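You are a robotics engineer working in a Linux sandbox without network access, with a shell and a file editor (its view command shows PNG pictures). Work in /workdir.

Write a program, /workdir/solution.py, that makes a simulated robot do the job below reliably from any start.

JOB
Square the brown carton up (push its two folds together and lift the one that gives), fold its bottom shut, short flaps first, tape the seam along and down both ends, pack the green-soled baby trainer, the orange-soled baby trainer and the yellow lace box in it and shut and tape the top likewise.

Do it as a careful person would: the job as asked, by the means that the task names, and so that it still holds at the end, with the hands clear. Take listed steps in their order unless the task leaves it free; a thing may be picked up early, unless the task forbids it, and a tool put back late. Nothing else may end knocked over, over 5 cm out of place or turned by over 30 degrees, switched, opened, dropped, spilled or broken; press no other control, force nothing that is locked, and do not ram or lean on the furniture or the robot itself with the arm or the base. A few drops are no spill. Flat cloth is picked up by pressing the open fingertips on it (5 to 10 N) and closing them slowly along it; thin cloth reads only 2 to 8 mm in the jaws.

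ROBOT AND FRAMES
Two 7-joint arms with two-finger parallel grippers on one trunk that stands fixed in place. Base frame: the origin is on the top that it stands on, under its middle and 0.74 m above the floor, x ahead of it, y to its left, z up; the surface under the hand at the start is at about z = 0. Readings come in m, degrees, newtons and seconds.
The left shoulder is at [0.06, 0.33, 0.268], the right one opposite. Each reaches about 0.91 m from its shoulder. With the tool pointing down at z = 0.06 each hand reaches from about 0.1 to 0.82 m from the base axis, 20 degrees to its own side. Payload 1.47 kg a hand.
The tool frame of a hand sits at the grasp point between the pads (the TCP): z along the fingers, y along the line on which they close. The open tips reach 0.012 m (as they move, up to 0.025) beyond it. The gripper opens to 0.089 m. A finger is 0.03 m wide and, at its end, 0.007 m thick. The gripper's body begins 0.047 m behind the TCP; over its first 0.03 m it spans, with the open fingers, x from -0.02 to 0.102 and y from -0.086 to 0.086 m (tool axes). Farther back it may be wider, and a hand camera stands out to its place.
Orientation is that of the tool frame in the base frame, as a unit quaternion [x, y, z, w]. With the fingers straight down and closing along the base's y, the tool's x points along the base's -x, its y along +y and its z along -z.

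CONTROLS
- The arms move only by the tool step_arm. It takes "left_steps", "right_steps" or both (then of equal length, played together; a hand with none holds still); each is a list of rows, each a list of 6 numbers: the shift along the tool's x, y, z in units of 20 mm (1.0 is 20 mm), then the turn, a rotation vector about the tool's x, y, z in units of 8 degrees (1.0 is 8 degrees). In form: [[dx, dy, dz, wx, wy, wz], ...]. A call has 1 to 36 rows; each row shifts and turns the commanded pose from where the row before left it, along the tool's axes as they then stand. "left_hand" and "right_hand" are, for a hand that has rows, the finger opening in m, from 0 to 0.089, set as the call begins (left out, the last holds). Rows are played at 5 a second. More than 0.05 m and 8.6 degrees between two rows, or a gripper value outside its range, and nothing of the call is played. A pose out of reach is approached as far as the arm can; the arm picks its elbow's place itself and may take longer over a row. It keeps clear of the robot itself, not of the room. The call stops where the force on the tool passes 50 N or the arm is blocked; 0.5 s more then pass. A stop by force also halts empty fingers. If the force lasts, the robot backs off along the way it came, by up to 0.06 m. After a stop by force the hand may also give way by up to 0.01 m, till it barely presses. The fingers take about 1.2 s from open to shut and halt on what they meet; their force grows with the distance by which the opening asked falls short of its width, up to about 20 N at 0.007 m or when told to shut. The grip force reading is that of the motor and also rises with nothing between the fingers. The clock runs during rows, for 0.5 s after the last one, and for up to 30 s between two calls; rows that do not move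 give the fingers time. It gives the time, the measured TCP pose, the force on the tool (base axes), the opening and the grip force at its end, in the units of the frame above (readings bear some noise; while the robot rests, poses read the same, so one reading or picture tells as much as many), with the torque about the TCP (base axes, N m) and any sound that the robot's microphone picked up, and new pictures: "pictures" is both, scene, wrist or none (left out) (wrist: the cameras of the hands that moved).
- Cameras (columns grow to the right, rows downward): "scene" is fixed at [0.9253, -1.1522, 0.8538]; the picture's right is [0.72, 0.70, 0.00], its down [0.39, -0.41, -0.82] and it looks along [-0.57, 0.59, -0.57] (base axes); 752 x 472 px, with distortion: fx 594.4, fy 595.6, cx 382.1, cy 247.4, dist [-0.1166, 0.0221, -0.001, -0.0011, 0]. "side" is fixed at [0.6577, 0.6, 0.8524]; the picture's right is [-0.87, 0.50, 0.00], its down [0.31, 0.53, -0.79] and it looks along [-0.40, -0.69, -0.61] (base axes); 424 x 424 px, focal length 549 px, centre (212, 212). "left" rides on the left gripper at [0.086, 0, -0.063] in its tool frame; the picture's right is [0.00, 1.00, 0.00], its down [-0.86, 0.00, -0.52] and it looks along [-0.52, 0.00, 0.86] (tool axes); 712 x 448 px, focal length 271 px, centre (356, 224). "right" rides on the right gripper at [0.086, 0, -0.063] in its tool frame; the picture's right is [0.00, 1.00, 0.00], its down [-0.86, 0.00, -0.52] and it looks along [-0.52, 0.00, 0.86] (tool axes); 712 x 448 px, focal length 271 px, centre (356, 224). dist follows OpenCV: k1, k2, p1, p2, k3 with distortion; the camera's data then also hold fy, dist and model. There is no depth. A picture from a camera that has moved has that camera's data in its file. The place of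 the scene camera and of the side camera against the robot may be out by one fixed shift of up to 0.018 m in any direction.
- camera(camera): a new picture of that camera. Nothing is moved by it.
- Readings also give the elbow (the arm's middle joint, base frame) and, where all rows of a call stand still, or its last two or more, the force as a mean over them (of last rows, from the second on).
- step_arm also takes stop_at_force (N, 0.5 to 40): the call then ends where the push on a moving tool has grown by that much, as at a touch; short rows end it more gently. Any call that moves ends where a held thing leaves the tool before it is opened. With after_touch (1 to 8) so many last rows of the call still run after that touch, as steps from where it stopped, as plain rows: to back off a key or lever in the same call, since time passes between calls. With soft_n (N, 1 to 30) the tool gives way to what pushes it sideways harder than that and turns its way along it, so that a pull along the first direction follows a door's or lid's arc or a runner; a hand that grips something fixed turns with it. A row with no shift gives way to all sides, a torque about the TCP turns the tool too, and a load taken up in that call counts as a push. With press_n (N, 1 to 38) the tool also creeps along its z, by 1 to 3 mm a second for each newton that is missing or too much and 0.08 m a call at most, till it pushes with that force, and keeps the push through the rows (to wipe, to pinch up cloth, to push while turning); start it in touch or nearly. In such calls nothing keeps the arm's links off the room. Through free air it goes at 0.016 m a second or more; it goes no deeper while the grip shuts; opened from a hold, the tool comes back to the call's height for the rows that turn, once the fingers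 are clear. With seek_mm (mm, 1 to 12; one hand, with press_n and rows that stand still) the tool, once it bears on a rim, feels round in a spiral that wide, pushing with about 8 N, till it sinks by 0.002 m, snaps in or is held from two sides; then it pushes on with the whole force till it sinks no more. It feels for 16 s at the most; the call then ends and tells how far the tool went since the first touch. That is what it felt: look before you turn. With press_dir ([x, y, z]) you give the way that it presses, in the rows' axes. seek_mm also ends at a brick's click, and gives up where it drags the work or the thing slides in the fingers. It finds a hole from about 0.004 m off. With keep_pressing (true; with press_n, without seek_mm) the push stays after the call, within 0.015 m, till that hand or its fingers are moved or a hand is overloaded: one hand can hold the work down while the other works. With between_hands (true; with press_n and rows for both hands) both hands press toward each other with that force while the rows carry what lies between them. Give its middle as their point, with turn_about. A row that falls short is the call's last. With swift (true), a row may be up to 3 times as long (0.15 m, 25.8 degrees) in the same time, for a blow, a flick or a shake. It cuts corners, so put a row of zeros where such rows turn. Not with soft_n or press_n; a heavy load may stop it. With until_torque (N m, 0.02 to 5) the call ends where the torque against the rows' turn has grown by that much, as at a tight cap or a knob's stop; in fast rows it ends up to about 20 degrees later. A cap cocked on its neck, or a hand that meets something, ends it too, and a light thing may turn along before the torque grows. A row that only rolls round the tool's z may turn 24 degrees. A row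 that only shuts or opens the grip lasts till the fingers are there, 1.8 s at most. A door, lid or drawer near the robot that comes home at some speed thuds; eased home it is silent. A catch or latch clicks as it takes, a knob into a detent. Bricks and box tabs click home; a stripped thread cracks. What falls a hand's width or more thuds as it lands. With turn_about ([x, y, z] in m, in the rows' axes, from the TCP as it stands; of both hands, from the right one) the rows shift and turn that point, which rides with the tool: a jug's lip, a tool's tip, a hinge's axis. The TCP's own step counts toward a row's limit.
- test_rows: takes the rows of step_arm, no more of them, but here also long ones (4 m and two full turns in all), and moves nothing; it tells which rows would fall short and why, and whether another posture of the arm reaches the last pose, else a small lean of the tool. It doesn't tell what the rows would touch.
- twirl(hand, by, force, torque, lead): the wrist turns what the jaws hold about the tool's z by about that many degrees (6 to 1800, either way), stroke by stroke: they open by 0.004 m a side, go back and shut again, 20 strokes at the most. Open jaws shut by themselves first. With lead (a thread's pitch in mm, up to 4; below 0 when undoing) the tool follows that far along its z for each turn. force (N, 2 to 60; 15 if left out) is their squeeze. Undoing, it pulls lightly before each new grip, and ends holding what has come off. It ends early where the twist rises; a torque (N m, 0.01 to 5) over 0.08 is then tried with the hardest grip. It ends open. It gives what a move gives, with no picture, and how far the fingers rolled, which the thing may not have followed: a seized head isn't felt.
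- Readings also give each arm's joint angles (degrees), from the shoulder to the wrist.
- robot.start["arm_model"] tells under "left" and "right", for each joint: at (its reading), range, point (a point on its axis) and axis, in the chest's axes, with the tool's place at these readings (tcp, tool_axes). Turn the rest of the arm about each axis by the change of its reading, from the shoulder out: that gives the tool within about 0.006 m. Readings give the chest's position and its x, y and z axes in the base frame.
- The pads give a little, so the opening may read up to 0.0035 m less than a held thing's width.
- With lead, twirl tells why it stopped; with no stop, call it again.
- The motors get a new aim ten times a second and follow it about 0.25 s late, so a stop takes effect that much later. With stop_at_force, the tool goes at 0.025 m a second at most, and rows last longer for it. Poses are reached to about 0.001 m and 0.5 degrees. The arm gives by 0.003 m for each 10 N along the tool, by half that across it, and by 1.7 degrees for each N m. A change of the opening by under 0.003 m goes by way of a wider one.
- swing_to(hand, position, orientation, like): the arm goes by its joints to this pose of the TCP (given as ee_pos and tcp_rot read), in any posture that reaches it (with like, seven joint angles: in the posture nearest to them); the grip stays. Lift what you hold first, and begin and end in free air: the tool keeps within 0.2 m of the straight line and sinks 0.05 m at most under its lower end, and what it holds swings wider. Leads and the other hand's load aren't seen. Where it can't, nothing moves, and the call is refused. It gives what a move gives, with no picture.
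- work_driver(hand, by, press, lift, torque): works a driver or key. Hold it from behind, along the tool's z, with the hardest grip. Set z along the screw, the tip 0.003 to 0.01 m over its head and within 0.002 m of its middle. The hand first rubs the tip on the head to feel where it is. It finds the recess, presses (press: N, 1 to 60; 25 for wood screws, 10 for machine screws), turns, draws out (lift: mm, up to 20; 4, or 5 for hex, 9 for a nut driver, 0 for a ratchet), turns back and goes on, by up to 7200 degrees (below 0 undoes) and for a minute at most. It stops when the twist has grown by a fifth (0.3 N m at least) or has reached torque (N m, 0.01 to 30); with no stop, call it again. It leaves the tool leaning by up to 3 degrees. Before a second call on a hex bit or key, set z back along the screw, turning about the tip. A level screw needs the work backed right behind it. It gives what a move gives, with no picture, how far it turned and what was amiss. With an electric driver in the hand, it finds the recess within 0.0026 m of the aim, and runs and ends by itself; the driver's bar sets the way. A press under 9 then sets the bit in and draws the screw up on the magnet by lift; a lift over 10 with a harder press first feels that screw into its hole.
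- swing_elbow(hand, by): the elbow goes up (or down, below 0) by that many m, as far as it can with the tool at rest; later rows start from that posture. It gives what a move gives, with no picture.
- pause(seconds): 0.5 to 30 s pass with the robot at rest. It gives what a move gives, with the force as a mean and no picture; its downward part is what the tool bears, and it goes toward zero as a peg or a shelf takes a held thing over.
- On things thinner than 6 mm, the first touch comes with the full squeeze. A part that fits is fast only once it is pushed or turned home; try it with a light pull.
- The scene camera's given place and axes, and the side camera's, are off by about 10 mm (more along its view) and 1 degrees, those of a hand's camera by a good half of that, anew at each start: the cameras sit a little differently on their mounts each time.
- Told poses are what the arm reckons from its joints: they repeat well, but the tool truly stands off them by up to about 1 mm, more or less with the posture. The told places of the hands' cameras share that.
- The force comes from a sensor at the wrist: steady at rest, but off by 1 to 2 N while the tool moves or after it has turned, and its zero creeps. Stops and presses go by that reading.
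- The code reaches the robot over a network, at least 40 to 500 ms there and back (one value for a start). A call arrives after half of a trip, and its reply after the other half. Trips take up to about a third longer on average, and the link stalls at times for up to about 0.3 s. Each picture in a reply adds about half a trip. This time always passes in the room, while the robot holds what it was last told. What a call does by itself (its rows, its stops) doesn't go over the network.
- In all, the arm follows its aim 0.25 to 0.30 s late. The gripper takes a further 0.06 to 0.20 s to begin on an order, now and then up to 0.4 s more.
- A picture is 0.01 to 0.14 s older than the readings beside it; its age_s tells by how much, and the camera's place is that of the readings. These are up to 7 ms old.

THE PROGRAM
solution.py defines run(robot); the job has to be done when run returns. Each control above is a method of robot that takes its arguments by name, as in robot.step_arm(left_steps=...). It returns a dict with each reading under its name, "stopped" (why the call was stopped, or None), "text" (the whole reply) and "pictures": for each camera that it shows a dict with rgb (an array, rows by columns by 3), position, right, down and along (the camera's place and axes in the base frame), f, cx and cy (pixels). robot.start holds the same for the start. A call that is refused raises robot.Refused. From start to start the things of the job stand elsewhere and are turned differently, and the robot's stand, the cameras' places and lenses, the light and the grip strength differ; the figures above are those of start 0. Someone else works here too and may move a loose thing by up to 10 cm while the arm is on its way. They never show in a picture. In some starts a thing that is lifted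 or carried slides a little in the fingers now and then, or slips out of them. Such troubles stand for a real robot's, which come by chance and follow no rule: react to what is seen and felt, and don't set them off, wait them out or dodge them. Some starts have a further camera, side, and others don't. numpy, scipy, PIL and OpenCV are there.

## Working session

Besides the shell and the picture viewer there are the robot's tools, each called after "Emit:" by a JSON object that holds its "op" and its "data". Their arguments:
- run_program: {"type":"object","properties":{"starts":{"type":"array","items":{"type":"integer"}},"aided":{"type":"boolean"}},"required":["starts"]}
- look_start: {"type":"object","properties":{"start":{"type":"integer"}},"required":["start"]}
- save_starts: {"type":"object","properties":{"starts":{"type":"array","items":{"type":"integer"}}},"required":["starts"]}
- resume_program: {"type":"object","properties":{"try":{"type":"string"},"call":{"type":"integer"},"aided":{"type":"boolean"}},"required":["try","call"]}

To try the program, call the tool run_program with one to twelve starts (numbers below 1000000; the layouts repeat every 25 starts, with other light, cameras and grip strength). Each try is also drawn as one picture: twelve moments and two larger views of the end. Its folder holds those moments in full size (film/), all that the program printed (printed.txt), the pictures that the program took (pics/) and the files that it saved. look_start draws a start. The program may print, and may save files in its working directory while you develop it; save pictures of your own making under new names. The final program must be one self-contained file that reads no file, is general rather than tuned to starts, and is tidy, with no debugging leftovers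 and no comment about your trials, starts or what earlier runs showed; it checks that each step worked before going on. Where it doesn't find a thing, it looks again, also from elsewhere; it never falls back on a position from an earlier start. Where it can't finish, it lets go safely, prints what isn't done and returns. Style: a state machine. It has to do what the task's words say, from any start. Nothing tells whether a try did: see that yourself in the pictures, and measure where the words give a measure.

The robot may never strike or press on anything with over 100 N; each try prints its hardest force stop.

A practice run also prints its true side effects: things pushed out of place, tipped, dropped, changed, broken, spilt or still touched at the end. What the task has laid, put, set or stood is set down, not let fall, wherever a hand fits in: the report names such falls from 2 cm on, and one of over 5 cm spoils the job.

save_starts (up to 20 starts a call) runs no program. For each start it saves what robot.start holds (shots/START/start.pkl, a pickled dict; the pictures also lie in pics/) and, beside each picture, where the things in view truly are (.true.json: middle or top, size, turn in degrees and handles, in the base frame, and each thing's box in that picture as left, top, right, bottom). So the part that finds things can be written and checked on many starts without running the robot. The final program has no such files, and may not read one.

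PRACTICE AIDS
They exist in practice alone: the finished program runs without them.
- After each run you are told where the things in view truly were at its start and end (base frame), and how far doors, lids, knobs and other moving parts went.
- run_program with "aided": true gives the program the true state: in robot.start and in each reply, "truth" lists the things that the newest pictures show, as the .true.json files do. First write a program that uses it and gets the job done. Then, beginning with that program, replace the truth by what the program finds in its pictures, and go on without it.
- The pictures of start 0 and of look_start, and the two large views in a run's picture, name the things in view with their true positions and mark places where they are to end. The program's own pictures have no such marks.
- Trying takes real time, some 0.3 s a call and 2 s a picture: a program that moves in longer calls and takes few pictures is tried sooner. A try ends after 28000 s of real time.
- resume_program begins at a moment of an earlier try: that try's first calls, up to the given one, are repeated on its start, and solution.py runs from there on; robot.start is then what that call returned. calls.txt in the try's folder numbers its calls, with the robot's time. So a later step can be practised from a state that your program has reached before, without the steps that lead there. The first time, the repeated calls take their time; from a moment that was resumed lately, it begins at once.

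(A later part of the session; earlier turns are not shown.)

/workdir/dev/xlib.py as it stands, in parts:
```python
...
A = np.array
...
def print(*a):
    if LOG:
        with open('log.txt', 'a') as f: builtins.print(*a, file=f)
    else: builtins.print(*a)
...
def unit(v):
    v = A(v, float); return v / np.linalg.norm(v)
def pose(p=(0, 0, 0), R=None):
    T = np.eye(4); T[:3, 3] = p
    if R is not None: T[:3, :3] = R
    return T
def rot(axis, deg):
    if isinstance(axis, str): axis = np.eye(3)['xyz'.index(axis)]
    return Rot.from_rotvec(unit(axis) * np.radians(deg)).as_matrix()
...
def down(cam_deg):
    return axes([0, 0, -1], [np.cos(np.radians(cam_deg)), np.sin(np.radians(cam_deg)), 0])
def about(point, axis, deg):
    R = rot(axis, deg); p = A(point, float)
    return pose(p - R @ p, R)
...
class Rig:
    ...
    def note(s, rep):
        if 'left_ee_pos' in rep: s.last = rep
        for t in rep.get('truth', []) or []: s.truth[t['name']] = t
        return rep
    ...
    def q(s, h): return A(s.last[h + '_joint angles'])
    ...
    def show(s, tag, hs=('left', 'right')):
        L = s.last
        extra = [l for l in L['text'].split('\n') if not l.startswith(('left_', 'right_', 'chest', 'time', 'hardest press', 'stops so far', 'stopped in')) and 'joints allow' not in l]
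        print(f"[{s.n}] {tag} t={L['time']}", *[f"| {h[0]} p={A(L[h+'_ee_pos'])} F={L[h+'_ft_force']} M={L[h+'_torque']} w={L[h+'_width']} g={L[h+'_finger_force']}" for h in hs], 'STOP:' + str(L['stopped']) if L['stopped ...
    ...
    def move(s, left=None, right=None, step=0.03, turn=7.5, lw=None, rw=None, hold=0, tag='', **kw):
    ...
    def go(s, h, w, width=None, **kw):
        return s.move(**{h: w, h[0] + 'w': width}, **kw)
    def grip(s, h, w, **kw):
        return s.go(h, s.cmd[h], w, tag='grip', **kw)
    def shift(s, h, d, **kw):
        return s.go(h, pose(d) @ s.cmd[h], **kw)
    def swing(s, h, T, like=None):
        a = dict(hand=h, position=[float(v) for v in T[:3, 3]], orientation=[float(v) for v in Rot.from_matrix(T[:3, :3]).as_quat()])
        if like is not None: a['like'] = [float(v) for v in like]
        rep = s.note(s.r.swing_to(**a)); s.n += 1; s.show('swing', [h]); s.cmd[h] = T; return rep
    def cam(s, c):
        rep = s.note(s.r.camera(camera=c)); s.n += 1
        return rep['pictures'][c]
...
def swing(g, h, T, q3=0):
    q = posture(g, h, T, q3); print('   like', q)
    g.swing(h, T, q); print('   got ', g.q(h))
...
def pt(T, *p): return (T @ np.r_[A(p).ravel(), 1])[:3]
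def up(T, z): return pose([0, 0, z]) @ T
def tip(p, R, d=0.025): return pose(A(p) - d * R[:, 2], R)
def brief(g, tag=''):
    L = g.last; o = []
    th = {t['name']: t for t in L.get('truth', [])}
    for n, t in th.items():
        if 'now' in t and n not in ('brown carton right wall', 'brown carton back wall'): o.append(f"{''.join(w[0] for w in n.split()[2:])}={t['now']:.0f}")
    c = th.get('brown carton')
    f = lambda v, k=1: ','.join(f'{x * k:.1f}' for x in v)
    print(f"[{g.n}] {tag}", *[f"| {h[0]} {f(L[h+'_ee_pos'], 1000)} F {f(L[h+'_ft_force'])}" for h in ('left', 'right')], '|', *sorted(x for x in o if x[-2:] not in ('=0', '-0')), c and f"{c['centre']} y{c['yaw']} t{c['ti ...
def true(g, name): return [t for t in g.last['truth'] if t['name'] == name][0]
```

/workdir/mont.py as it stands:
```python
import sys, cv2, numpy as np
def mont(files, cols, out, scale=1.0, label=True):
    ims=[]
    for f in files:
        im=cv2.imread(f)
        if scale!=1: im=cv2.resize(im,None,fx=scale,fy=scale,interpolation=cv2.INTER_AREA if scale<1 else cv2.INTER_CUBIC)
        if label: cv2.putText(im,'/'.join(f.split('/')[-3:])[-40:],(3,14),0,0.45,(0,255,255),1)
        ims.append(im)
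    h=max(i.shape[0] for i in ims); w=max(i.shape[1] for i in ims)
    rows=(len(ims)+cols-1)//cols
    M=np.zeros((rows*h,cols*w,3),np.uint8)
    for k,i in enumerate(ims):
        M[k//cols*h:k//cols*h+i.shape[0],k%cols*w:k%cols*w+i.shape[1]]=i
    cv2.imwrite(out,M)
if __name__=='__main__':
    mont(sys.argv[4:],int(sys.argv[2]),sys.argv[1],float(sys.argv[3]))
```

```bash
cd /workdir && P=6 ./last 0.8 6 side
```

```text
runs/012_start9
[3] released | l 243.4,130.8,25.7 F -1.3,3.3,4.3 | r 246.5,-278.1,97.7 F -0.8,0.6,-0.5 | lw=5 [0.247, 0.006, 0.002] y-89.0 t0 
[4] later | l 243.4,130.5,25.7 F -1.4,3.2,4.4 | r 245.3,-364.3,63.0 F -1.5,0.5,-0.3 | lw=5 [0.247, 0.006, 0.002] y-89.0 t0 
[5] pushed | l 245.2,53.3,25.5 F -0.3,1.6,0.0 | r 245.3,-364.1,63.2 F -0.6,0.7,-0.4 | lw=7 [0.246, -0.071, 0.002] y-90.0 t0 
[9] 30 | l 245.1,53.5,25.5 F -0.6,1.0,0.1 | r 246.0,-325.9,86.8 F -0.6,0.6,-0.3 | lw=7 [0.246, -0.072, 0.002] y-90.0 t0 
[12] 45 | l 245.1,53.5,25.5 F -0.7,1.2,0.3 | r 245.9,-302.9,118.0 F -0.6,0.2,-0.4 | lw=7 [0.246, -0.072, 0.002] y-90.0 t0 
[15] released | l 245.1,53.6,25.5 F -0.4,0.9,0.2 | r 245.9,-345.8,62.8 F -0.7,0.4,-0.2 | lw=7 [0.246, -0.072, 0.002] y-90.0 t0 
[15] later | l 245.1,53.6,25.5 F 0.1,1.1,0.1 | r 245.9,-345.8,63.0 F -0.3,-0.1,-0.5 | lw=7 [0.246, -0.072, 0.002] y-90.0 t0 
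[18] 30 | l 245.1,53.5,25.5 F -0.3,1.1,0.3 | r 246.0,-326.0,86.9 F -0.8,0.0,-0.5 | lw=7 [0.246, -0.072, 0.002] y-90.0 t0 
[21] 45 | l 245.1,53.5,25.5 F -0.5,1.0,0.3 | r 245.6,-302.2,118.0 F -0.6,0.1,-0.7 | lw=7 [0.246, -0.072, 0.002] y-90.0 t0 
[24] 60 | l 245.1,53.5,25.5 F -0.6,1.5,0.0 | r 246.1,-271.4,142.3 F -0.4,0.3,-0.8 | lw=7 [0.246, -0.072, 0.002] y-90.0 t0 
[27] released | l 245.1,53.5,25.5 F -0.6,1.1,-0.1 | r 245.4,-327.4,98.3 F -0.2,0.5,-0.6 | lw=7 [0.246, -0.072, 0.002] y-90.0 t0 
[27] later | l 245.1,53.5,25.5 F -0.5,1.3,0.0 | r 245.6,-327.4,98.5 F -0.5,0.4,-0.9 | lw=7 [0.246, -0.072, 0.002] y-90.0 t0 
[ 41.   -0.4   3.  164.4 117.1  33.1 -68.4]
[32] 45 | l 244.9,63.3,23.9 F -1.0,1.4,0.4 | r 245.7,-302.3,118.1 F -0.6,0.5,-0.7 | lw=7 [0.246, -0.072, 0.002] y-90.0 t0 
[35] 60 | l 244.9,63.4,23.8 F -1.0,1.2,0.1 | r 245.7,-271.3,143.2 F -0.6,0.0,-0.5 | lw=7 [0.246, -0.072, 0.002] y-90.0 t0 
[38] 75 | l 244.9,63.4,23.9 F -1.0,1.4,0.2 | r 246.2,-236.0,158.6 F -0.7,0.1,-0.4 | lw=7 [0.246, -0.072, 0.002] y-90.0 t0 
[41] 90 | l 244.9,63.3,23.8 F -0.7,1.4,0.2 | r 246.3,-198.6,161.7 F -0.6,0.5,-0.2 | lw=7 [0.246, -0.072, 0.002] y-90.0 t0 
[44] released | l 244.9,63.3,23.9 F -1.3,1.4,0.1 | r 245.8,-311.6,119.3 F -0.4,0.5,-0.3 | lw=7 [0.246, -0.072, 0.002] y-90.0 t0 
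[44] later | l 244.9,63.3,23.9 F -1.1,1.3,0.0 | r 245.9,-311.7,119.3 F -0.1,0.4,-0.6 | lw=7 [0.246, -0.072, 0.002] y-90.0 t0 
[45] 45 | l 244.9,63.3,23.8 F -1.0,1.3,0.2 | r 246.3,-302.4,119.1 F -0.8,0.1,-0.3 | lw=7 [0.246, -0.072, 0.002] y-90.0 t0 
[48] 60 | l 244.9,63.3,23.8 F -1.1,1.2,0.4 | r 245.9,-271.5,143.1 F -0.9,0.7,-0.7 | lw=7 [0.246, -0.072, 0.002] y-90.0 t0 
[51] 75 | l 244.9,63.4,23.8 F -1.2,1.2,0.5 | r 246.2,-236.1,158.5 F -0.5,0.5,-0.7 | lw=7 [0.246, -0.072, 0.002] y-90.0 t0 
[54] 90 | l 244.9,63.3,23.8 F -1.3,0.8,0.8 | r 245.9,-198.9,162.5 F -0.6,0.3,-0.5 | lw=7 [0.246, -0.072, 0.002] y-90.0 t0 
[57] 105 | l 244.9,63.4,23.9 F -1.0,1.0,0.6 | r 246.0,-164.7,152.4 F -0.3,0.7,-0.4 | lw=7 [0.246, -0.072, 0.002] y-90.0 t0 
[60] released | l 244.9,63.3,23.8 F -1.1,1.3,0.8 | r 245.5,-280.6,142.9 F -0.8,0.4,-0.8 | lw=7 [0.246, -0.072, 0.002] y-90.0 t0 
[60] later | l 244.9,63.3,23.8 F -0.9,1.0,0.5 | r 245.4,-280.4,142.8 F -0.6,0.4,-0.8 | lw=7 [0.246, -0.072, 0.002] y-90.0 t0 
[61] 60 | l 244.9,63.4,23.8 F -0.7,1.1,0.4 | r 246.3,-271.8,142.9 F -0.8,0.0,-0.9 | lw=7 [0.246, -0.072, 0.002] y-90.0 t0 
[64] 75 | l 244.9,63.4,23.8 F -1.0,0.9,0.6 | r 246.0,-236.2,158.8 F -0.3,0.5,-0.6 | lw=7 [0.246, -0.072, 0.002] y-90.0 t0 
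[67] 90 | l 244.9,63.4,23.8 F -1.1,0.9,0.9 | r 246.3,-199.1,162.4 F -0.3,0.1,-0.6 | lw=7 [0.246, -0.072, 0.002] y-90.0 t0 
[70] 105 | l 244.9,63.3,23.9 F -0.8,0.9,0.6 | r 246.2,-165.5,151.9 F -0.6,0.1,-0.5 | lw=7 [0.246, -0.072, 0.002] y-90.0 t0 
[73] 120 | l 244.9,63.3,23.9 F -1.1,1.0,0.4 | r 246.5,-132.1,130.9 F -0.3,0.2,-0.3 | lw=7 [0.246, -0.072, 0.002] y-90.0 t0 
[76] released | l 244.9,63.3,23.8 F -0.5,1.0,0.7 | r 246.3,-244.9,158.6 F -1.2,0.8,-0.6 | lw=7 [0.246, -0.072, 0.002] y-90.0 t0 
[76] later | l 244.9,63.3,23.8 F -0.7,1.1,0.7 | r 246.3,-244.7,158.7 F -1.1,0.7,-0.6 | lw=7 [0.246, -0.072, 0.002] y-90.0 t0 
```

```bash
cd /workdir && cat > dev/e5.py <<'E'
def run(robot):
    g = Rig(robot)
    sh = g.show; g.show = lambda *a: sh(*a) if g.last['stopped'] or 'reach' in g.last['text'] else None
    C = pose([0.246, -0.07, 0], rot('z', -90))
    LA = C @ tip([-0.125, 0, 0.001], down(180), 0.024)
    B = lambda a: A([0.11 + 0.15 * np.cos(np.radians(a)), 0, 0.15 * np.sin(np.radians(a)) - 0.012])
    RB = lambda a, d=0: C @ about(B(a), 'y', max(0, a - 90) * 0) @ tip(B(a) + [0.015 + d, 0, 0], down(0), 0.024)
    g.cam('side'); g.cam('left')
    ang = lambda: true(g, 'brown carton left wall')['now']
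    g.move(left=LA, right=RB(31, 0.0), step=0.005); brief(g, 'pushed')
    a0 = 30
    for top in (60, 90, 105, 120):
        if top == 90:
            L = C @ tip([-0.118, 0, 0.005], rot('y', -45) @ down(90))
            g.go('left', [pose([0, 0.05, 0]) @ LA, pose([0, 0.08, 0.2]) @ LA, pose([0, 0.03, 0.17]) @ L], 0)
            g.go('left', [pose([0, 0.01, 0.01]) @ L, L]); print(g.q('left'))
        g.go('right', [RB(a, 0.002) for a in np.linspace(a0, top, 12)], step=0.005, hold=5); brief(g, top)
        g.cam('side'); g.cam('left')
        for a in range(top, top - 60, -5):
            g.go('right', RB(a, 0.006), step=0.005); 
            if ang() > a + 3: break
        brief(g, 'released')
        g.note(robot.pause(seconds=10)); brief(g, 'later'); a0 = ang() - 3
    g.cam('side')
E
./mk e5
```

```text
(no output)
```

Emit:
{"op": "resume_program", "data": {"try": "011_start9", "call": 42, "aided": true}}

```text
start 9: the program ran to its end; ended at 211 s after 46 calls; force stops 1, the hardest at 51 N; side effects: pk carton back is still touched; pk carton left is still touched; picture: runs/013_start9/film.png
truly, at the start (base frame, m): brown carton middle [0.239, -0.058, 0.002], turned -88.0 degrees; green-soled baby trainer middle [0.224, 0.294, 0.029], turned -66.0 degrees; brown carton inside top [0.199, -0.059, 0.079], turned -88.0 degrees; orange-soled baby trainer middle [0.247, 0.154, 0.029], turned 67.0 degrees; yellow lace box middle [0.06, 0.138, 0.013], turned -124.0 degrees; leaflet middle [0.474, -0.144, 0.133], turned -93.0 degrees; notebook middle [0.501, 0.295, 0.007], turned -10.0 degrees; brown carton back top flap middle [0.327, -0.206, 0.011], turned to 0.0 degrees (shut 90.0, open 0.0); brown carton front top flap middle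 [0.322, -0.056, 0.002], turned to 0.0 degrees (shut 90.0, open 0.0); brown carton left top flap middle [0.318, -0.021, 0.008], turned to 0.0 degrees (shut 90.0, open 0.0); brown carton right top flap middle [0.324, -0.241, 0.004], turned to -0.0 degrees (shut 90.0, open 0.0); brown carton back wall middle [0.243, -0.208, 0.011], turned to 178.0 degrees (shut 90.0, open 0.0); brown carton left wall middle [0.238, -0.023, 0.008], turned to 2.0 degrees (shut 90.0, open 0.0); brown carton right wall middle [0.244, -0.243, 0.004], turned to 2.0 degrees (shut 90.0, open 0.0); brown carton back bottom flap middle [0.159, -0.21, 0.011], turned to 0.0 degrees (shut 90.0, open 0.0); brown carton front bottom flap middle [0.155, -0.061, 0.002], turned to 0.0 degrees (shut 90.0, open 0.0)
truly, at the end (base frame, m): brown carton middle [0.249, -0.11, 0.011], turned -91.0 degrees; green-soled baby trainer middle [0.224, 0.294, 0.029], turned -66.0 degrees; brown carton inside top [0.21, -0.116, 0.088], turned -91.0 degrees; orange-soled baby trainer middle [0.359, 0.269, 0.029], turned 1.0 degrees; brown carton left wall middle [0.252, 0.049, 0.079], turned to 135.0 degrees (shut 90.0, open 0.0); brown carton left bottom flap middle [0.172, 0.05, 0.079], turned to 0.0 degrees (shut 90.0, open 0.0); brown carton right wall middle [0.248, -0.173, 0.062], turned to 135.0 degrees (shut 90.0, open 0.0); brown carton left top flap middle [0.332, 0.047, 0.079], turned to 0.0 degrees (shut 90.0, open 0.0); brown carton back wall middle [0.251, -0.014, 0.13], turned to 45.0 degrees (shut 90.0, open 0.0); brown carton right bottom flap middle [0.168, -0.171, 0.062], turned to 0.8 degrees (shut 90.0, open 0.0); brown carton right top flap middle [0.328, -0.174, 0.062], turned to -0.0 degrees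 (shut 90.0, open 0.0); brown carton back bottom flap middle [0.167, -0.013, 0.131], turned to -1.1 degrees (shut 90.0, open 0.0); brown carton back top flap middle [0.335, -0.015, 0.13], turned to 0.0 degrees (shut 90.0, open 0.0); brown carton front bottom flap middle [0.165, -0.109, 0.012], turned to 0.1 degrees (shut 90.0, open 0.0); brown carton front top flap middle [0.333, -0.112, 0.012], turned to 1.2 degrees (shut 90.0, open 0.0); leaflet middle [0.474, -0.144, 0.133], turned -93.0 degrees
truly, parts that move: brown carton back top flap turns from 90 (shut) to 0 (open) degrees: 0 at the start, 0 to 0 on the way, 0 at the end; brown carton front top flap turns from 90 (shut) to 0 (open) degrees: 0 at the start, 0 to 1.3 on the way, 1.2 at the end; brown carton left top flap turns from 90 (shut) to 0 (open) degrees: 0 at the start, 0 to 0 on the way, 0 at the end; brown carton right top flap turns from 90 (shut) to 0 (open) degrees: -0 at the start, -0 to -0 on the way, -0 at the end; brown carton back wall turns from 90 (shut) to 0 (open) degrees: 178 at the start, 45 to 178 on the way, 45 at the end; brown carton left wall turns from 90 (shut) to 0 (open) degrees: 2 at the start, 2 to 135 on the way, 135 at the end; brown carton right wall turns from 90 (shut) to 0 (open) degrees: 2 at the start, 2 to 135 on the way, 135 at the end; brown carton back bottom flap turns from 90 (shut) to 0 (open) degrees: 0 at the start, -1.9 to 4.2 on the way, -1.1 at the end
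```

```bash
cd /workdir && P=5 ./last 0.8 5 side; tail -1 runs/013*/calls.txt
```

```text
runs/013_start9
[3] pushed | l 247.5,64.8,25.1 F 1.0,27.0,18.3 | r 246.5,-322.1,88.7 F -1.1,0.4,-0.3 | bbf=4 lw=31 rbf=-2 [0.25, -0.061, 0.002] y-90.0 t0 
[4] 60 | l 246.7,61.3,25.0 F 0.2,21.3,13.9 | r 248.5,-274.4,149.8 F -3.9,-13.3,16.5 | bbf=1 lw=57 rbf=-2 [0.251, -0.065, 0.002] y-90.0 t0 
[14] released | l 245.2,53.2,25.2 F -0.4,1.6,1.6 | r 246.2,-334.7,74.9 F -0.6,0.2,-0.6 | bbf=-2 lw=33 rbf=1 [0.251, -0.073, 0.002] y-89.0 t0 
[14] later | l 245.2,53.2,25.2 F -0.3,1.6,1.8 | r 246.3,-334.8,75.0 F -0.3,0.0,-0.7 | bbf=-2 lw=33 rbf=1 [0.251, -0.073, 0.002] y-89.0 t0 
[ 31.5   0.7   9.6 165.1 117.1  37.1 -71.5]
[18] 90 | l 245.3,64.7,22.8 F -1.1,3.0,-0.2 | r 246.6,-196.3,163.1 F -0.5,-1.2,0.0 | bbf=-1 lw=91 rbf=1 [0.253, -0.07, 0.002] y-89.0 t0 
[32] released | l 245.3,64.3,22.8 F -0.7,1.5,0.3 | r 246.2,-322.3,98.4 F -1.2,0.4,-0.4 | bbf=-1 lw=38 rbf=1 [0.252, -0.066, 0.002] y-90.0 t0 
[32] later | l 245.3,64.3,22.8 F -0.9,1.3,0.0 | r 246.3,-322.2,98.5 F -0.7,0.5,-0.5 | bbf=-1 lw=38 rbf=1 [0.252, -0.066, 0.002] y-90.0 t0 
[34] 105 | l 245.1,65.7,22.3 F -1.0,5.2,-0.9 | r 246.2,-158.4,157.9 F -0.9,-3.7,0.0 | bbf=-1 lw=120 rbf=1 [0.251, -0.098, 0.013] y-90.0 t0 
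[37] released | l 245.2,65.4,22.5 F -1.0,4.0,-0.5 | r 247.0,-162.0,157.9 F -1.3,-2.4,-0.1 | bbf=-1 lw=117 rbf=1 [0.251, -0.094, 0.01] y-90.0 t1 
[37] later | l 245.2,65.4,22.5 F -1.0,3.9,-0.8 | r 247.0,-162.0,157.8 F -1.1,-2.6,-0.1 | bbf=-1 lw=117 rbf=1 [0.25, -0.094, 0.01] y-90.0 t1 
[38] 120 | l 244.6,66.4,21.1 F -0.2,6.8,-3.4 | r 247.7,-121.0,147.8 F -1.4,-7.2,9.7 | bbf=-1 ftf=1 lw=135 rbf=1 [0.249, -0.108, 0.011] y-91.0 t5 
[41] released | l 244.7,65.2,21.6 F -0.7,3.6,-3.3 | r 247.8,-123.0,148.1 F -1.2,-0.5,7.7 | bbf=-1 ftf=1 lw=135 rbf=1 [0.249, -0.11, 0.011] y-91.0 t5 
[41] later | l 245.0,64.7,21.8 F -0.9,3.4,-4.3 | r 247.9,-123.5,148.1 F -0.8,-2.3,8.3 | bbf=-1 ftf=1 lw=135 rbf=1 [0.249, -0.11, 0.011] y-91.0 t5 
88 210.8 s camera
```

View /workdir/tmp/m.png

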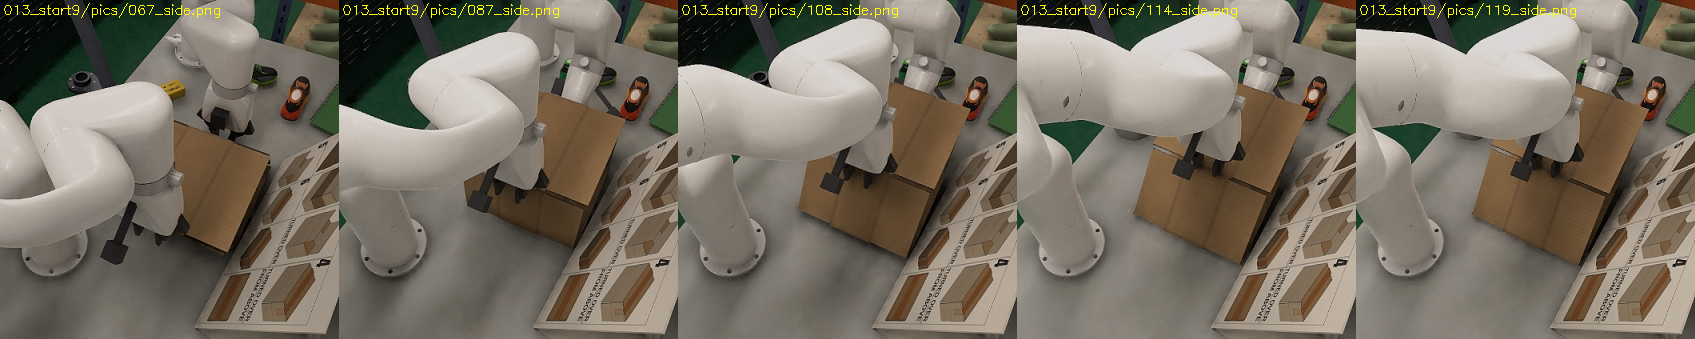

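```bash
cd /workdir
cat > dev/e6.py <<'E'
def run(robot):
    g = Rig(robot)
    sh = g.show; g.show = lambda *a: sh(*a) if g.last['stopped'] or 'reach' in g.last['text'] else None
    g.cam('side'); g.cam('left')
    for k in range(6):
        g.shift('right', [0, -0.022, 0.004], step=0.004); brief(g, 'rel')
    g.note(robot.pause(seconds=10)); brief(g, 'later')
    g.shift('right', [0, -0.03, 0], step=0.004); brief(g, 'rel')
    g.shift('right', [0, -0.03, 0.15]); brief(g, 'rel')
    G = pose([0.241, -0.545, 0], rot('z', 13))
    H = G @ pose([-0.05, -0.012, 0.032], down(180))
    g.grip('right', 0.05)
    g.show = sh
    swing(g, 'right', up(H, 0.2))
    g.go('right', H, pictures='wrist', hold=4); print(g.q('right'))
    g.grip('right', 0)
    g.go('right', up(H, 0.05), step=0.005, hold=5, pictures='wrist'); print(true(g, 'red tape gun'))
    g.note(robot.pause(seconds=10)); g.show('later'); print(true(g, 'red tape gun')); brief(g)
    g.cam('side')
E
./mk e6
```

```text
(no output)
```

Emit:
{"op": "resume_program", "data": {"try": "013_start9", "call": 88, "aided": true}}

```text
start 9: the program ran to its end; ended at 264 s after 18 calls; force stops 1, the hardest at 51 N; side effects: pk carton right bottom is still touched; pk gun is still touched; picture: runs/014_start9/film.png
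truly, at the start (base frame, m): brown carton middle [0.239, -0.058, 0.002], turned -88.0 degrees; green-soled baby trainer middle [0.224, 0.294, 0.029], turned -66.0 degrees; brown carton inside top [0.199, -0.059, 0.079], turned -88.0 degrees; orange-soled baby trainer middle [0.247, 0.154, 0.029], turned 67.0 degrees; yellow lace box middle [0.06, 0.138, 0.013], turned -124.0 degrees; leaflet middle [0.474, -0.144, 0.133], turned -93.0 degrees; notebook middle [0.501, 0.295, 0.007], turned -10.0 degrees; brown carton back top flap middle [0.327, -0.206, 0.011], turned to 0.0 degrees (shut 90.0, open 0.0); brown carton front top flap middle [0.322, -0.056, 0.002], turned to 0.0 degrees (shut 90.0, open 0.0); brown carton left top flap middle [0.318, -0.021, 0.008], turned to 0.0 degrees (shut 90.0, open 0.0); brown carton right top flap middle [0.324, -0.241, 0.004], turned to -0.0 degrees (shut 90.0, open 0.0); brown carton back wall middle [0.243, -0.208, 0.011], turned to 178.0 degrees (shut 90.0, open 0.0); brown carton left wall middle [0.238, -0.023, 0.008], turned to 2.0 degrees (shut 90.0, open 0.0); brown carton right wall middle [0.244, -0.243, 0.004], turned to 2.0 degrees (shut 90.0, open 0.0); brown carton back bottom flap middle [0.159, -0.21, 0.011], turned to 0.0 degrees (shut 90.0, open 0.0); brown carton front bottom flap middle [0.155, -0.061, 0.002], turned to 0.0 degrees (shut 90.0, open 0.0)
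truly, at the end (base frame, m): brown carton middle [0.257, -0.2, 0.002], turned -93.0 degrees; green-soled baby trainer middle [0.224, 0.294, 0.029], turned -66.0 degrees; orange-soled baby trainer middle [0.359, 0.269, 0.029], turned 1.0 degrees; yellow lace box middle [0.06, 0.138, 0.013], turned -124.0 degrees; red tape gun middle [0.242, -0.538, 0.067], turned 13.0 degrees; brown carton left wall middle [0.264, -0.081, 0.078], turned to 95.9 degrees (shut 90.0, open 0.0); brown carton left bottom flap middle [0.184, -0.077, 0.078], turned to 0.0 degrees (shut 90.0, open 0.0); brown carton left top flap middle [0.344, -0.085, 0.078], turned to 0.0 degrees (shut 90.0, open 0.0); brown carton right bottom flap middle [0.172, -0.299, 0.078], turned to 1.3 degrees (shut 90.0, open 0.0); brown carton right wall middle [0.252, -0.304, 0.079], turned to 95.9 degrees (shut 90.0, open 0.0); brown carton front bottom flap middle [0.174, -0.196, 0.002], turned to 0.1 degrees (shut 90.0, open 0.0); brown carton back wall middle [0.258, -0.185, 0.155], turned to 84.1 degrees (shut 90.0, open 0.0); brown carton front top flap middle [0.341, -0.205, 0.002], turned to 0.3 degrees (shut 90.0, open 0.0); brown carton back bottom flap middle [0.175, -0.18, 0.155], turned to -1.0 degrees (shut 90.0, open 0.0); brown carton right top flap middle [0.332, -0.309, 0.078], turned to -0.0 degrees (shut 90.0, open 0.0); brown carton back top flap middle [0.342, -0.189, 0.155], turned to 0.0 degrees (shut 90.0, open 0.0)
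truly, parts that move: brown carton back top flap turns from 90 (shut) to 0 (open) degrees: 0 at the start, 0 to 0 on the way, 0 at the end; brown carton front top flap turns from 90 (shut) to 0 (open) degrees: 0 at the start, 0 to 1.3 on the way, 0.3 at the end; brown carton left top flap turns from 90 (shut) to 0 (open) degrees: 0 at the start, 0 to 0 on the way, 0 at the end; brown carton right top flap turns from 90 (shut) to 0 (open) degrees: -0 at the start, -0 to -0 on the way, -0 at the end; brown carton back wall turns from 90 (shut) to 0 (open) degrees: 178 at the start, 45 to 178 on the way, 84.1 at the end; brown carton left wall turns from 90 (shut) to 0 (open) degrees: 2 at the start, 2 to 135 on the way, 95.9 at the end; brown carton right wall turns from 90 (shut) to 0 (open) degrees: 2 at the start, 2 to 135 on the way, 95.9 at the end; brown carton back bottom flap turns from 90 (shut) to 0 (open) degrees: 0 at the start, -1.9 to 4.2 on the way, -1 at the end
```

```bash
cd /workdir && P=3 ./last 0.8 3; tail -1 runs/014*/calls.txt
```

```text
runs/014_start9
[3] rel | l 245.3,64.3,22.5 F -1.0,0.9,0.2 | r 246.8,-146.7,148.3 F -0.6,1.4,1.1 | bbf=-1 ftf=1 lw=129 rbf=1 [0.248, -0.133, 0.002] y-91.0 t0 
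[4] rel | l 245.2,64.4,22.4 F -1.0,1.0,0.3 | r 246.5,-168.6,152.2 F -0.6,1.3,1.4 | bbf=-1 ftf=1 lw=127 rbf=1 [0.247, -0.15, 0.002] y-91.0 t0 
[5] rel | l 245.2,64.4,22.4 F -1.1,1.0,0.1 | r 246.7,-191.3,156.6 F -0.9,1.8,1.7 | bbf=-1 ftf=1 lw=124 rbf=1 [0.247, -0.169, 0.002] y-90.0 t0 
[6] rel | l 245.2,64.4,22.4 F -1.0,1.0,0.7 | r 246.2,-213.5,160.1 F 0.2,0.7,0.7 | bbf=-1 ftf=1 lw=122 rbf=1 [0.246, -0.187, 0.002] y-90.0 t0 
[7] rel | l 245.2,64.3,22.5 F -1.0,1.0,0.7 | r 247.0,-235.4,166.0 F -1.1,2.3,4.9 | bbf=-1 ftf=1 lw=117 rbf=1 [0.247, -0.199, 0.002] y-90.0 t0 
[8] rel | l 245.2,64.4,22.5 F -1.0,0.9,0.8 | r 248.2,-257.7,173.2 F -0.4,4.5,11.3 | bbf=-1 ftf=1 lw=110 rbf=4 [0.25, -0.203, 0.002] y-92.0 t0 
[8] later | l 245.2,64.4,22.5 F -1.0,1.3,0.7 | r 248.4,-257.9,173.0 F -0.2,4.2,10.7 | bbf=-1 ftf=1 lw=110 rbf=4 [0.251, -0.203, 0.002] y-92.0 t0 
[9] rel | l 245.3,64.4,22.5 F -1.1,1.3,0.7 | r 248.8,-287.5,180.2 F -3.1,5.0,24.9 | bbf=-1 ftf=1 lw=98 rbf=8 [0.252, -0.204, 0.002] y-92.0 t0 
[10]  t=239.0 | r p=[ 0.2475 -0.2941  0.1982] F=[0.2, -0.8, 1.6] M=[0.07, -0.02, 0.0] w=0.0296 g=0.0 STOP:stopped in row 3 (right hand): the held thing left the tool; the commanded pose is now the measured one 
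[10] rel | l 245.2,64.3,22.4 F -1.0,1.0,0.6 | r 247.5,-294.1,198.2 F 0.2,-0.8,1.6 | bbf=-1 lw=97 rbf=1 [0.257, -0.201, 0.002] y-93.0 t0 STOP
   like [-68.6275 -40.8569   6.8481 150.7578   4.7628  69.9599 101.9273]
[12] swing t=244.0 | r p=[ 0.1955 -0.568   0.2324] F=[-0.9, 0.5, -0.9] M=[-0.08, -0.12, 0.0] w=0.0496 g=0.1  
   got  [-67.9 -40.6   6.2 150.6   4.4  70.1 102.3]
[13]  t=247.0 | r p=[ 0.1951 -0.5675  0.0319] F=[-0.3, 0.2, -1.0] M=[-0.03, -0.04, 0.0] w=0.0496 g=0.1  
[-67.9 -11.2   8.7 168.6   4.6  22.7 103.3]
[14] grip t=248.8 | r p=[ 0.1953 -0.5679  0.0322] F=[-0.2, -0.7, 0.1] M=[0.04, -0.24, 0.01] w=0.0221 g=19.6  
[15]  t=252.6 | r p=[ 0.1946 -0.5676  0.0815] F=[-0.4, 0.2, -3.6] M=[-0.14, 0.08, 0.02] w=0.0221 g=19.3  
{'name': 'red tape gun', 'centre': [0.242, -0.538, 0.067], 'size': [0.307, 0.125, 0.058], 'yaw': 13.0, 'tilt': 16, 'foot_top_z': [-0.003, 0.137], 'handles': [[0.159, -0.576, 0.093]]}
[15] later t=263.5 | l p=[0.2452 0.0644 0.0224] F=[-1.0, 0.9, 0.7] M=[-0.03, -0.25, 0.27] w=0.0 g=16.4 | r p=[ 0.1947 -0.5676  0.0815] F=[-0.4, 0.4, -3.6] M=[-0.17, 0.06, 0.02] w=0.0221 g=20.2  
{'name': 'red tape gun', 'centre': [0.242, -0.538, 0.067], 'size': [0.307, 0.125, 0.058], 'yaw': 13.0, 'tilt': 16, 'foot_top_z': [-0.003, 0.137], 'handles': [[0.159, -0.576, 0.093]]}
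[15]  | l 245.2,64.4,22.4 F -1.0,0.9,0.7 | r 194.7,-567.6,81.5 F -0.4,0.4,-3.6 | bbf=-1 lw=96 rbf=1 [0.257, -0.2, 0.002] y-93.0 t0 
106 263.8 s camera
```

```bash
cd /workdir && cat >> dev/xlib.py <<'E'
def take_gun(g, G, gx=-0.118, cam=0):
    H = G @ pose([gx, -0.012, 0.034], down(cam))
    g.grip('right', 0.05)
    swing(g, 'right', up(H, 0.25))
    g.go('right', H, hold=2); print(g.q('right'))
    g.grip('right', 0)
    path = []
    for a in range(5, 91, 5):
        p = pt(about([0.151, 0, 0], 'y', a), gx, -0.012, 0.029)
        path.append(G @ pose(p + [0, 0, 0.005 + 0.002], down(cam)))
    g.go('right', path, step=0.015, hold=3); print(true(g, 'red tape gun'), g.q('right'))
    g.shift('right', [0, 0, 0.05], step=0.01, hold=4, pictures='wrist'); print(true(g, 'red tape gun'))
def gun_pose(roller, travel, lean, L=0.262, off=-0.032):
    """tool pose: roller centre at roller, travel direction, handle leaning toward travel."""
    t = unit(travel); l = np.radians(lean); z = -(np.sin(l) * t + np.cos(l) * A([0, 0, 1.0]))
    gy = -np.cos(l) * t + np.sin(l) * A([0, 0, 1.0])
    y = -gy
    return pose(A(roller) - L * z - off * gy, np.column_stack([np.cross(y, z), y, z]))
E
cat > dev/e7.py <<'E'
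def run(robot):
    g = Rig(robot)
    G = pose([0.241, -0.545, 0], rot('z', 13))
    g.go('right', pose([0.3, -0.45, 0.33], down(180)), pictures='both')
    take_gun(g, G)
    g.go('left', pose([0.24, 0.1, 0.2], down(-90)), 0.089)
    L = pose([0.24, 0.03, 0.022], down(90.1))
    g.go('left', [pose([0.24, 0.1, 0.2], down(0)), up(L, 0.2), up(L, 0.01)])
    g.go('left', up(L, -0.01), step=0.002, stop_at_force=12)
    g.go('right', gun_pose([0.25, -0.35, 0.15], [0, -1, 0], 20)); print(g.q('right'))
    g.go('right', gun_pose([0.245, -0.12, 0.045], [0, -1, 0], 30), hold=4, pictures='wrist'); print(g.q('right'))
    g.cam('left')
    g.shift('right', [0, 0, -0.05], step=0.002, stop_at_force=4)
    g.shift('right', [0, 0, -0.003], hold=4, pictures='wrist')
    for k in range(4):
        g.shift('right', [0, -0.03, 0], step=0.005, hold=3, pictures='wrist'); g.cam('left')
    g.shift('right', [0, 0, 0.04], step=0.005, hold=3, pictures='wrist'); g.cam('left'); g.cam('side')
E
./mk e7
```

```text
(no output)
```

Emit:
{"op": "resume_program", "data": {"try": "006_start9", "call": 8, "aided": true}}

```text
start 9: the program ran to its end; ended at 90 s after 27 calls; force stops 0; side effects: pk carton left top is still touched; pk gun is still touched; picture: runs/015_start9/film.png
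truly, at the start (base frame, m): brown carton middle [0.239, -0.058, 0.002], turned -88.0 degrees; green-soled baby trainer middle [0.224, 0.294, 0.029], turned -66.0 degrees; brown carton inside top [0.199, -0.059, 0.079], turned -88.0 degrees; orange-soled baby trainer middle [0.247, 0.154, 0.029], turned 67.0 degrees; yellow lace box middle [0.06, 0.138, 0.013], turned -124.0 degrees; leaflet middle [0.474, -0.144, 0.133], turned -93.0 degrees; notebook middle [0.501, 0.295, 0.007], turned -10.0 degrees; brown carton back top flap middle [0.327, -0.206, 0.011], turned to 0.0 degrees (shut 90.0, open 0.0); brown carton front top flap middle [0.322, -0.056, 0.002], turned to 0.0 degrees (shut 90.0, open 0.0); brown carton left top flap middle [0.318, -0.021, 0.008], turned to 0.0 degrees (shut 90.0, open 0.0); brown carton right top flap middle [0.324, -0.241, 0.004], turned to -0.0 degrees (shut 90.0, open 0.0); brown carton back wall middle [0.243, -0.208, 0.011], turned to 178.0 degrees (shut 90.0, open 0.0); brown carton left wall middle [0.238, -0.023, 0.008], turned to 2.0 degrees (shut 90.0, open 0.0); brown carton right wall middle [0.244, -0.243, 0.004], turned to 2.0 degrees (shut 90.0, open 0.0); brown carton back bottom flap middle [0.159, -0.21, 0.011], turned to 0.0 degrees (shut 90.0, open 0.0); brown carton front bottom flap middle [0.155, -0.061, 0.002], turned to 0.0 degrees (shut 90.0, open 0.0)
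truly, at the end (base frame, m): brown carton middle [0.239, -0.058, 0.002], turned -89.0 degrees; green-soled baby trainer middle [0.224, 0.294, 0.029], turned -66.0 degrees; brown carton inside top [0.199, -0.059, 0.079], turned -89.0 degrees; orange-soled baby trainer middle [0.359, 0.269, 0.029], turned 1.0 degrees; yellow lace box middle [0.06, 0.138, 0.013], turned -124.0 degrees; brown carton left wall middle [0.238, -0.023, 0.008], turned to 2.0 degrees (shut 90.0, open 0.0); brown carton left top flap middle [0.318, -0.021, 0.008], turned to 0.3 degrees (shut 90.0, open 0.0); brown carton left bottom flap middle [0.158, -0.025, 0.008], turned to 0.0 degrees (shut 90.0, open 0.0); brown carton front top flap middle [0.323, -0.056, 0.002], turned to 0.1 degrees (shut 90.0, open 0.0); brown carton front bottom flap middle [0.155, -0.06, 0.002], turned to 0.0 degrees (shut 90.0, open 0.0); red tape gun middle [0.277, -0.266, 0.209], turned 88.0 degrees; brown carton back wall middle [0.243, -0.208, 0.011], turned to 178.0 degrees (shut 90.0, open 0.0); brown carton back top flap middle [0.327, -0.206, 0.011], turned to 0.0 degrees (shut 90.0, open 0.0); brown carton back bottom flap middle [0.159, -0.21, 0.011], turned to 0.0 degrees (shut 90.0, open 0.0); brown carton right wall middle [0.244, -0.243, 0.004], turned to 2.0 degrees (shut 90.0, open 0.0); brown carton right top flap middle [0.324, -0.241, 0.004], turned to -0.0 degrees (shut 90.0, open 0.0)
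truly, parts that move: brown carton back top flap turns from 90 (shut) to 0 (open) degrees: 0 at the start, 0 to 0 on the way, 0 at the end; brown carton front top flap turns from 90 (shut) to 0 (open) degrees: 0 at the start, 0 to 0.1 on the way, 0.1 at the end; brown carton left top flap turns from 90 (shut) to 0 (open) degrees: 0 at the start, 0 to 0.3 on the way, 0.3 at the end; brown carton right top flap turns from 90 (shut) to 0 (open) degrees: -0 at the start, -0 to -0 on the way, -0 at the end; brown carton back wall turns from 90 (shut) to 0 (open) degrees: 178 at the start, 178 to 178 on the way, 178 at the end; brown carton left wall turns from 90 (shut) to 0 (open) degrees: 2 at the start, 2 to 2 on the way, 2 at the end; brown carton right wall turns from 90 (shut) to 0 (open) degrees: 2 at the start, 2 to 2 on the way, 2 at the end; brown carton back bottom flap turns from 90 (shut) to 0 (open) degrees: 0 at the start, 0 to 0 on the way, 0 at the end
```

```bash
cd /workdir && P=14 ./last 0.6 4; tail -1 runs/015*/calls.txt
```

```text
runs/015_start9
[1]  t=25.8 | r p=[ 0.3    -0.4495  0.3303] F=[-0.4, -0.1, -0.4] M=[0.01, -0.05, 0.0] w=0.0887 g=0.1  
[2] grip t=27.7 | r p=[ 0.2996 -0.4497  0.3303] F=[-0.3, 0.3, -0.6] M=[-0.05, -0.03, 0.0] w=0.05 g=0.0  
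   like [-59.0166 -44.7802 -11.3676 143.8887  -8.0887  80.4171 -78.7838]
[3] swing t=30.9 | r p=[ 0.1289 -0.5834  0.2838] F=[-1.0, 0.0, -0.3] M=[0.0, -0.13, 0.01] w=0.05 g=0.2  
   got  [-57.7 -44.8 -12.2 143.9  -8.8  80.5 -77.9]
[4]  t=33.9 | r p=[ 0.1285 -0.5828  0.0337] F=[-1.4, 0.1, -0.1] M=[-0.04, -0.18, 0.01] w=0.05 g=0.0  
[-56.6 -14.7 -22.3 170.6 -14.1  23.7 -78.3]
[5] grip t=35.5 | r p=[ 0.1286 -0.5831  0.0339] F=[-0.6, -0.3, 0.3] M=[0.01, -0.13, -0.09] w=0.0221 g=20.0  
[6]  t=43.5 | r p=[ 0.4192 -0.5162  0.2753] F=[-1.4, 0.3, -4.2] M=[-0.2, -0.02, 0.0] w=0.0221 g=20.1  
[7]  t=44.9 | r p=[ 0.4189 -0.5159  0.2754] F=[-1.1, 0.0, -4.0] M=[-0.15, 0.03, 0.01] w=0.0221 g=19.9  
{'name': 'red tape gun', 'centre': [0.46, -0.489, 0.154], 'size': [0.307, 0.125, 0.058], 'yaw': 11.0, 'tilt': 81, 'foot_top_z': [-0.003, 0.31], 'handles': [[0.45, -0.508, 0.246]]} [-39.3 -14.4  10.7 123.8   2.9  70.3 -42.9]
[8]  t=47.5 | r p=[ 0.4185 -0.5162  0.3249] F=[-1.1, 0.5, -4.4] M=[-0.21, 0.02, 0.0] w=0.0221 g=20.3  
{'name': 'red tape gun', 'centre': [0.458, -0.489, 0.203], 'size': [0.307, 0.125, 0.058], 'yaw': 11.0, 'tilt': 82, 'foot_top_z': [0.046, 0.359], 'handles': [[0.45, -0.509, 0.295]]}
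[9]  t=51.1 | l p=[0.2397 0.1    0.201 ] F=[-0.5, 0.9, -0.2] M=[-0.18, -0.19, 0.1] w=0.0884 g=0.1  
[10]  t=58.5 | l p=[0.2391 0.0305 0.0327] F=[-0.5, 0.7, 0.4] M=[-0.16, -0.18, 0.11] w=0.0884 g=0.0  
[11]  t=61.4 | l p=[0.2399 0.0299 0.0208] F=[-0.5, 0.5, 2.5] M=[-0.02, -0.03, -0.01] w=0.0887 g=0.7 STOP:stopped in row 11 (left hand): the force on the tool changed by as much as was asked; the commanded pose now lies on the row'
[12]  t=63.8 | r p=[ 0.2493 -0.4089  0.4062] F=[-0.8, 0.2, -4.7] M=[-0.31, 0.06, -0.03] w=0.0221 g=19.5  
[-41.3 -40.6  -0.6 121.7  15.3 111.7 -37.6]
[13]  t=67.0 | r p=[ 0.2449 -0.2229  0.2866] F=[-0.5, 0.5, -4.4] M=[-0.44, 0.11, -0.02] w=0.0221 g=20.0  
[-35.4 -66.2  16.2 153.8  41.8 105.  -24.2]
[15]  t=70.4 | r p=[ 0.245  -0.2231  0.2718] F=[-0.2, -0.2, -2.5] M=[-0.2, 0.05, -0.02] w=0.0221 g=19.6 STOP:stopped in row 10 (right hand): the force on the tool changed by as much as was asked; the commanded pose now lies on the
[16]  t=72.2 | r p=[ 0.2448 -0.2237  0.2705] F=[0.1, -0.9, 2.6] M=[0.1, -0.01, 0.0] w=0.0221 g=20.3  
[17]  t=75.0 | r p=[ 0.2451 -0.2533  0.2699] F=[-0.5, 0.0, 0.7] M=[0.21, -0.01, 0.0] w=0.0221 g=19.9  
[19]  t=78.4 | r p=[ 0.245  -0.283   0.2696] F=[-0.2, 0.6, 0.7] M=[0.27, -0.02, 0.01] w=0.0221 g=19.6  
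[21]  t=81.8 | r p=[ 0.2449 -0.3133  0.2699] F=[-0.5, 0.1, 0.5] M=[0.16, -0.04, -0.02] w=0.0221 g=20.2  
[23]  t=85.1 | r p=[ 0.2445 -0.3435  0.2698] F=[-0.4, 0.8, 0.3] M=[0.11, -0.03, -0.02] w=0.0221 g=19.7  
[25]  t=88.7 | r p=[ 0.2445 -0.3431  0.3095] F=[-0.3, 0.0, -3.9] M=[-0.39, 0.09, -0.03] w=0.0221 g=19.5  
35 89.5 s camera
```

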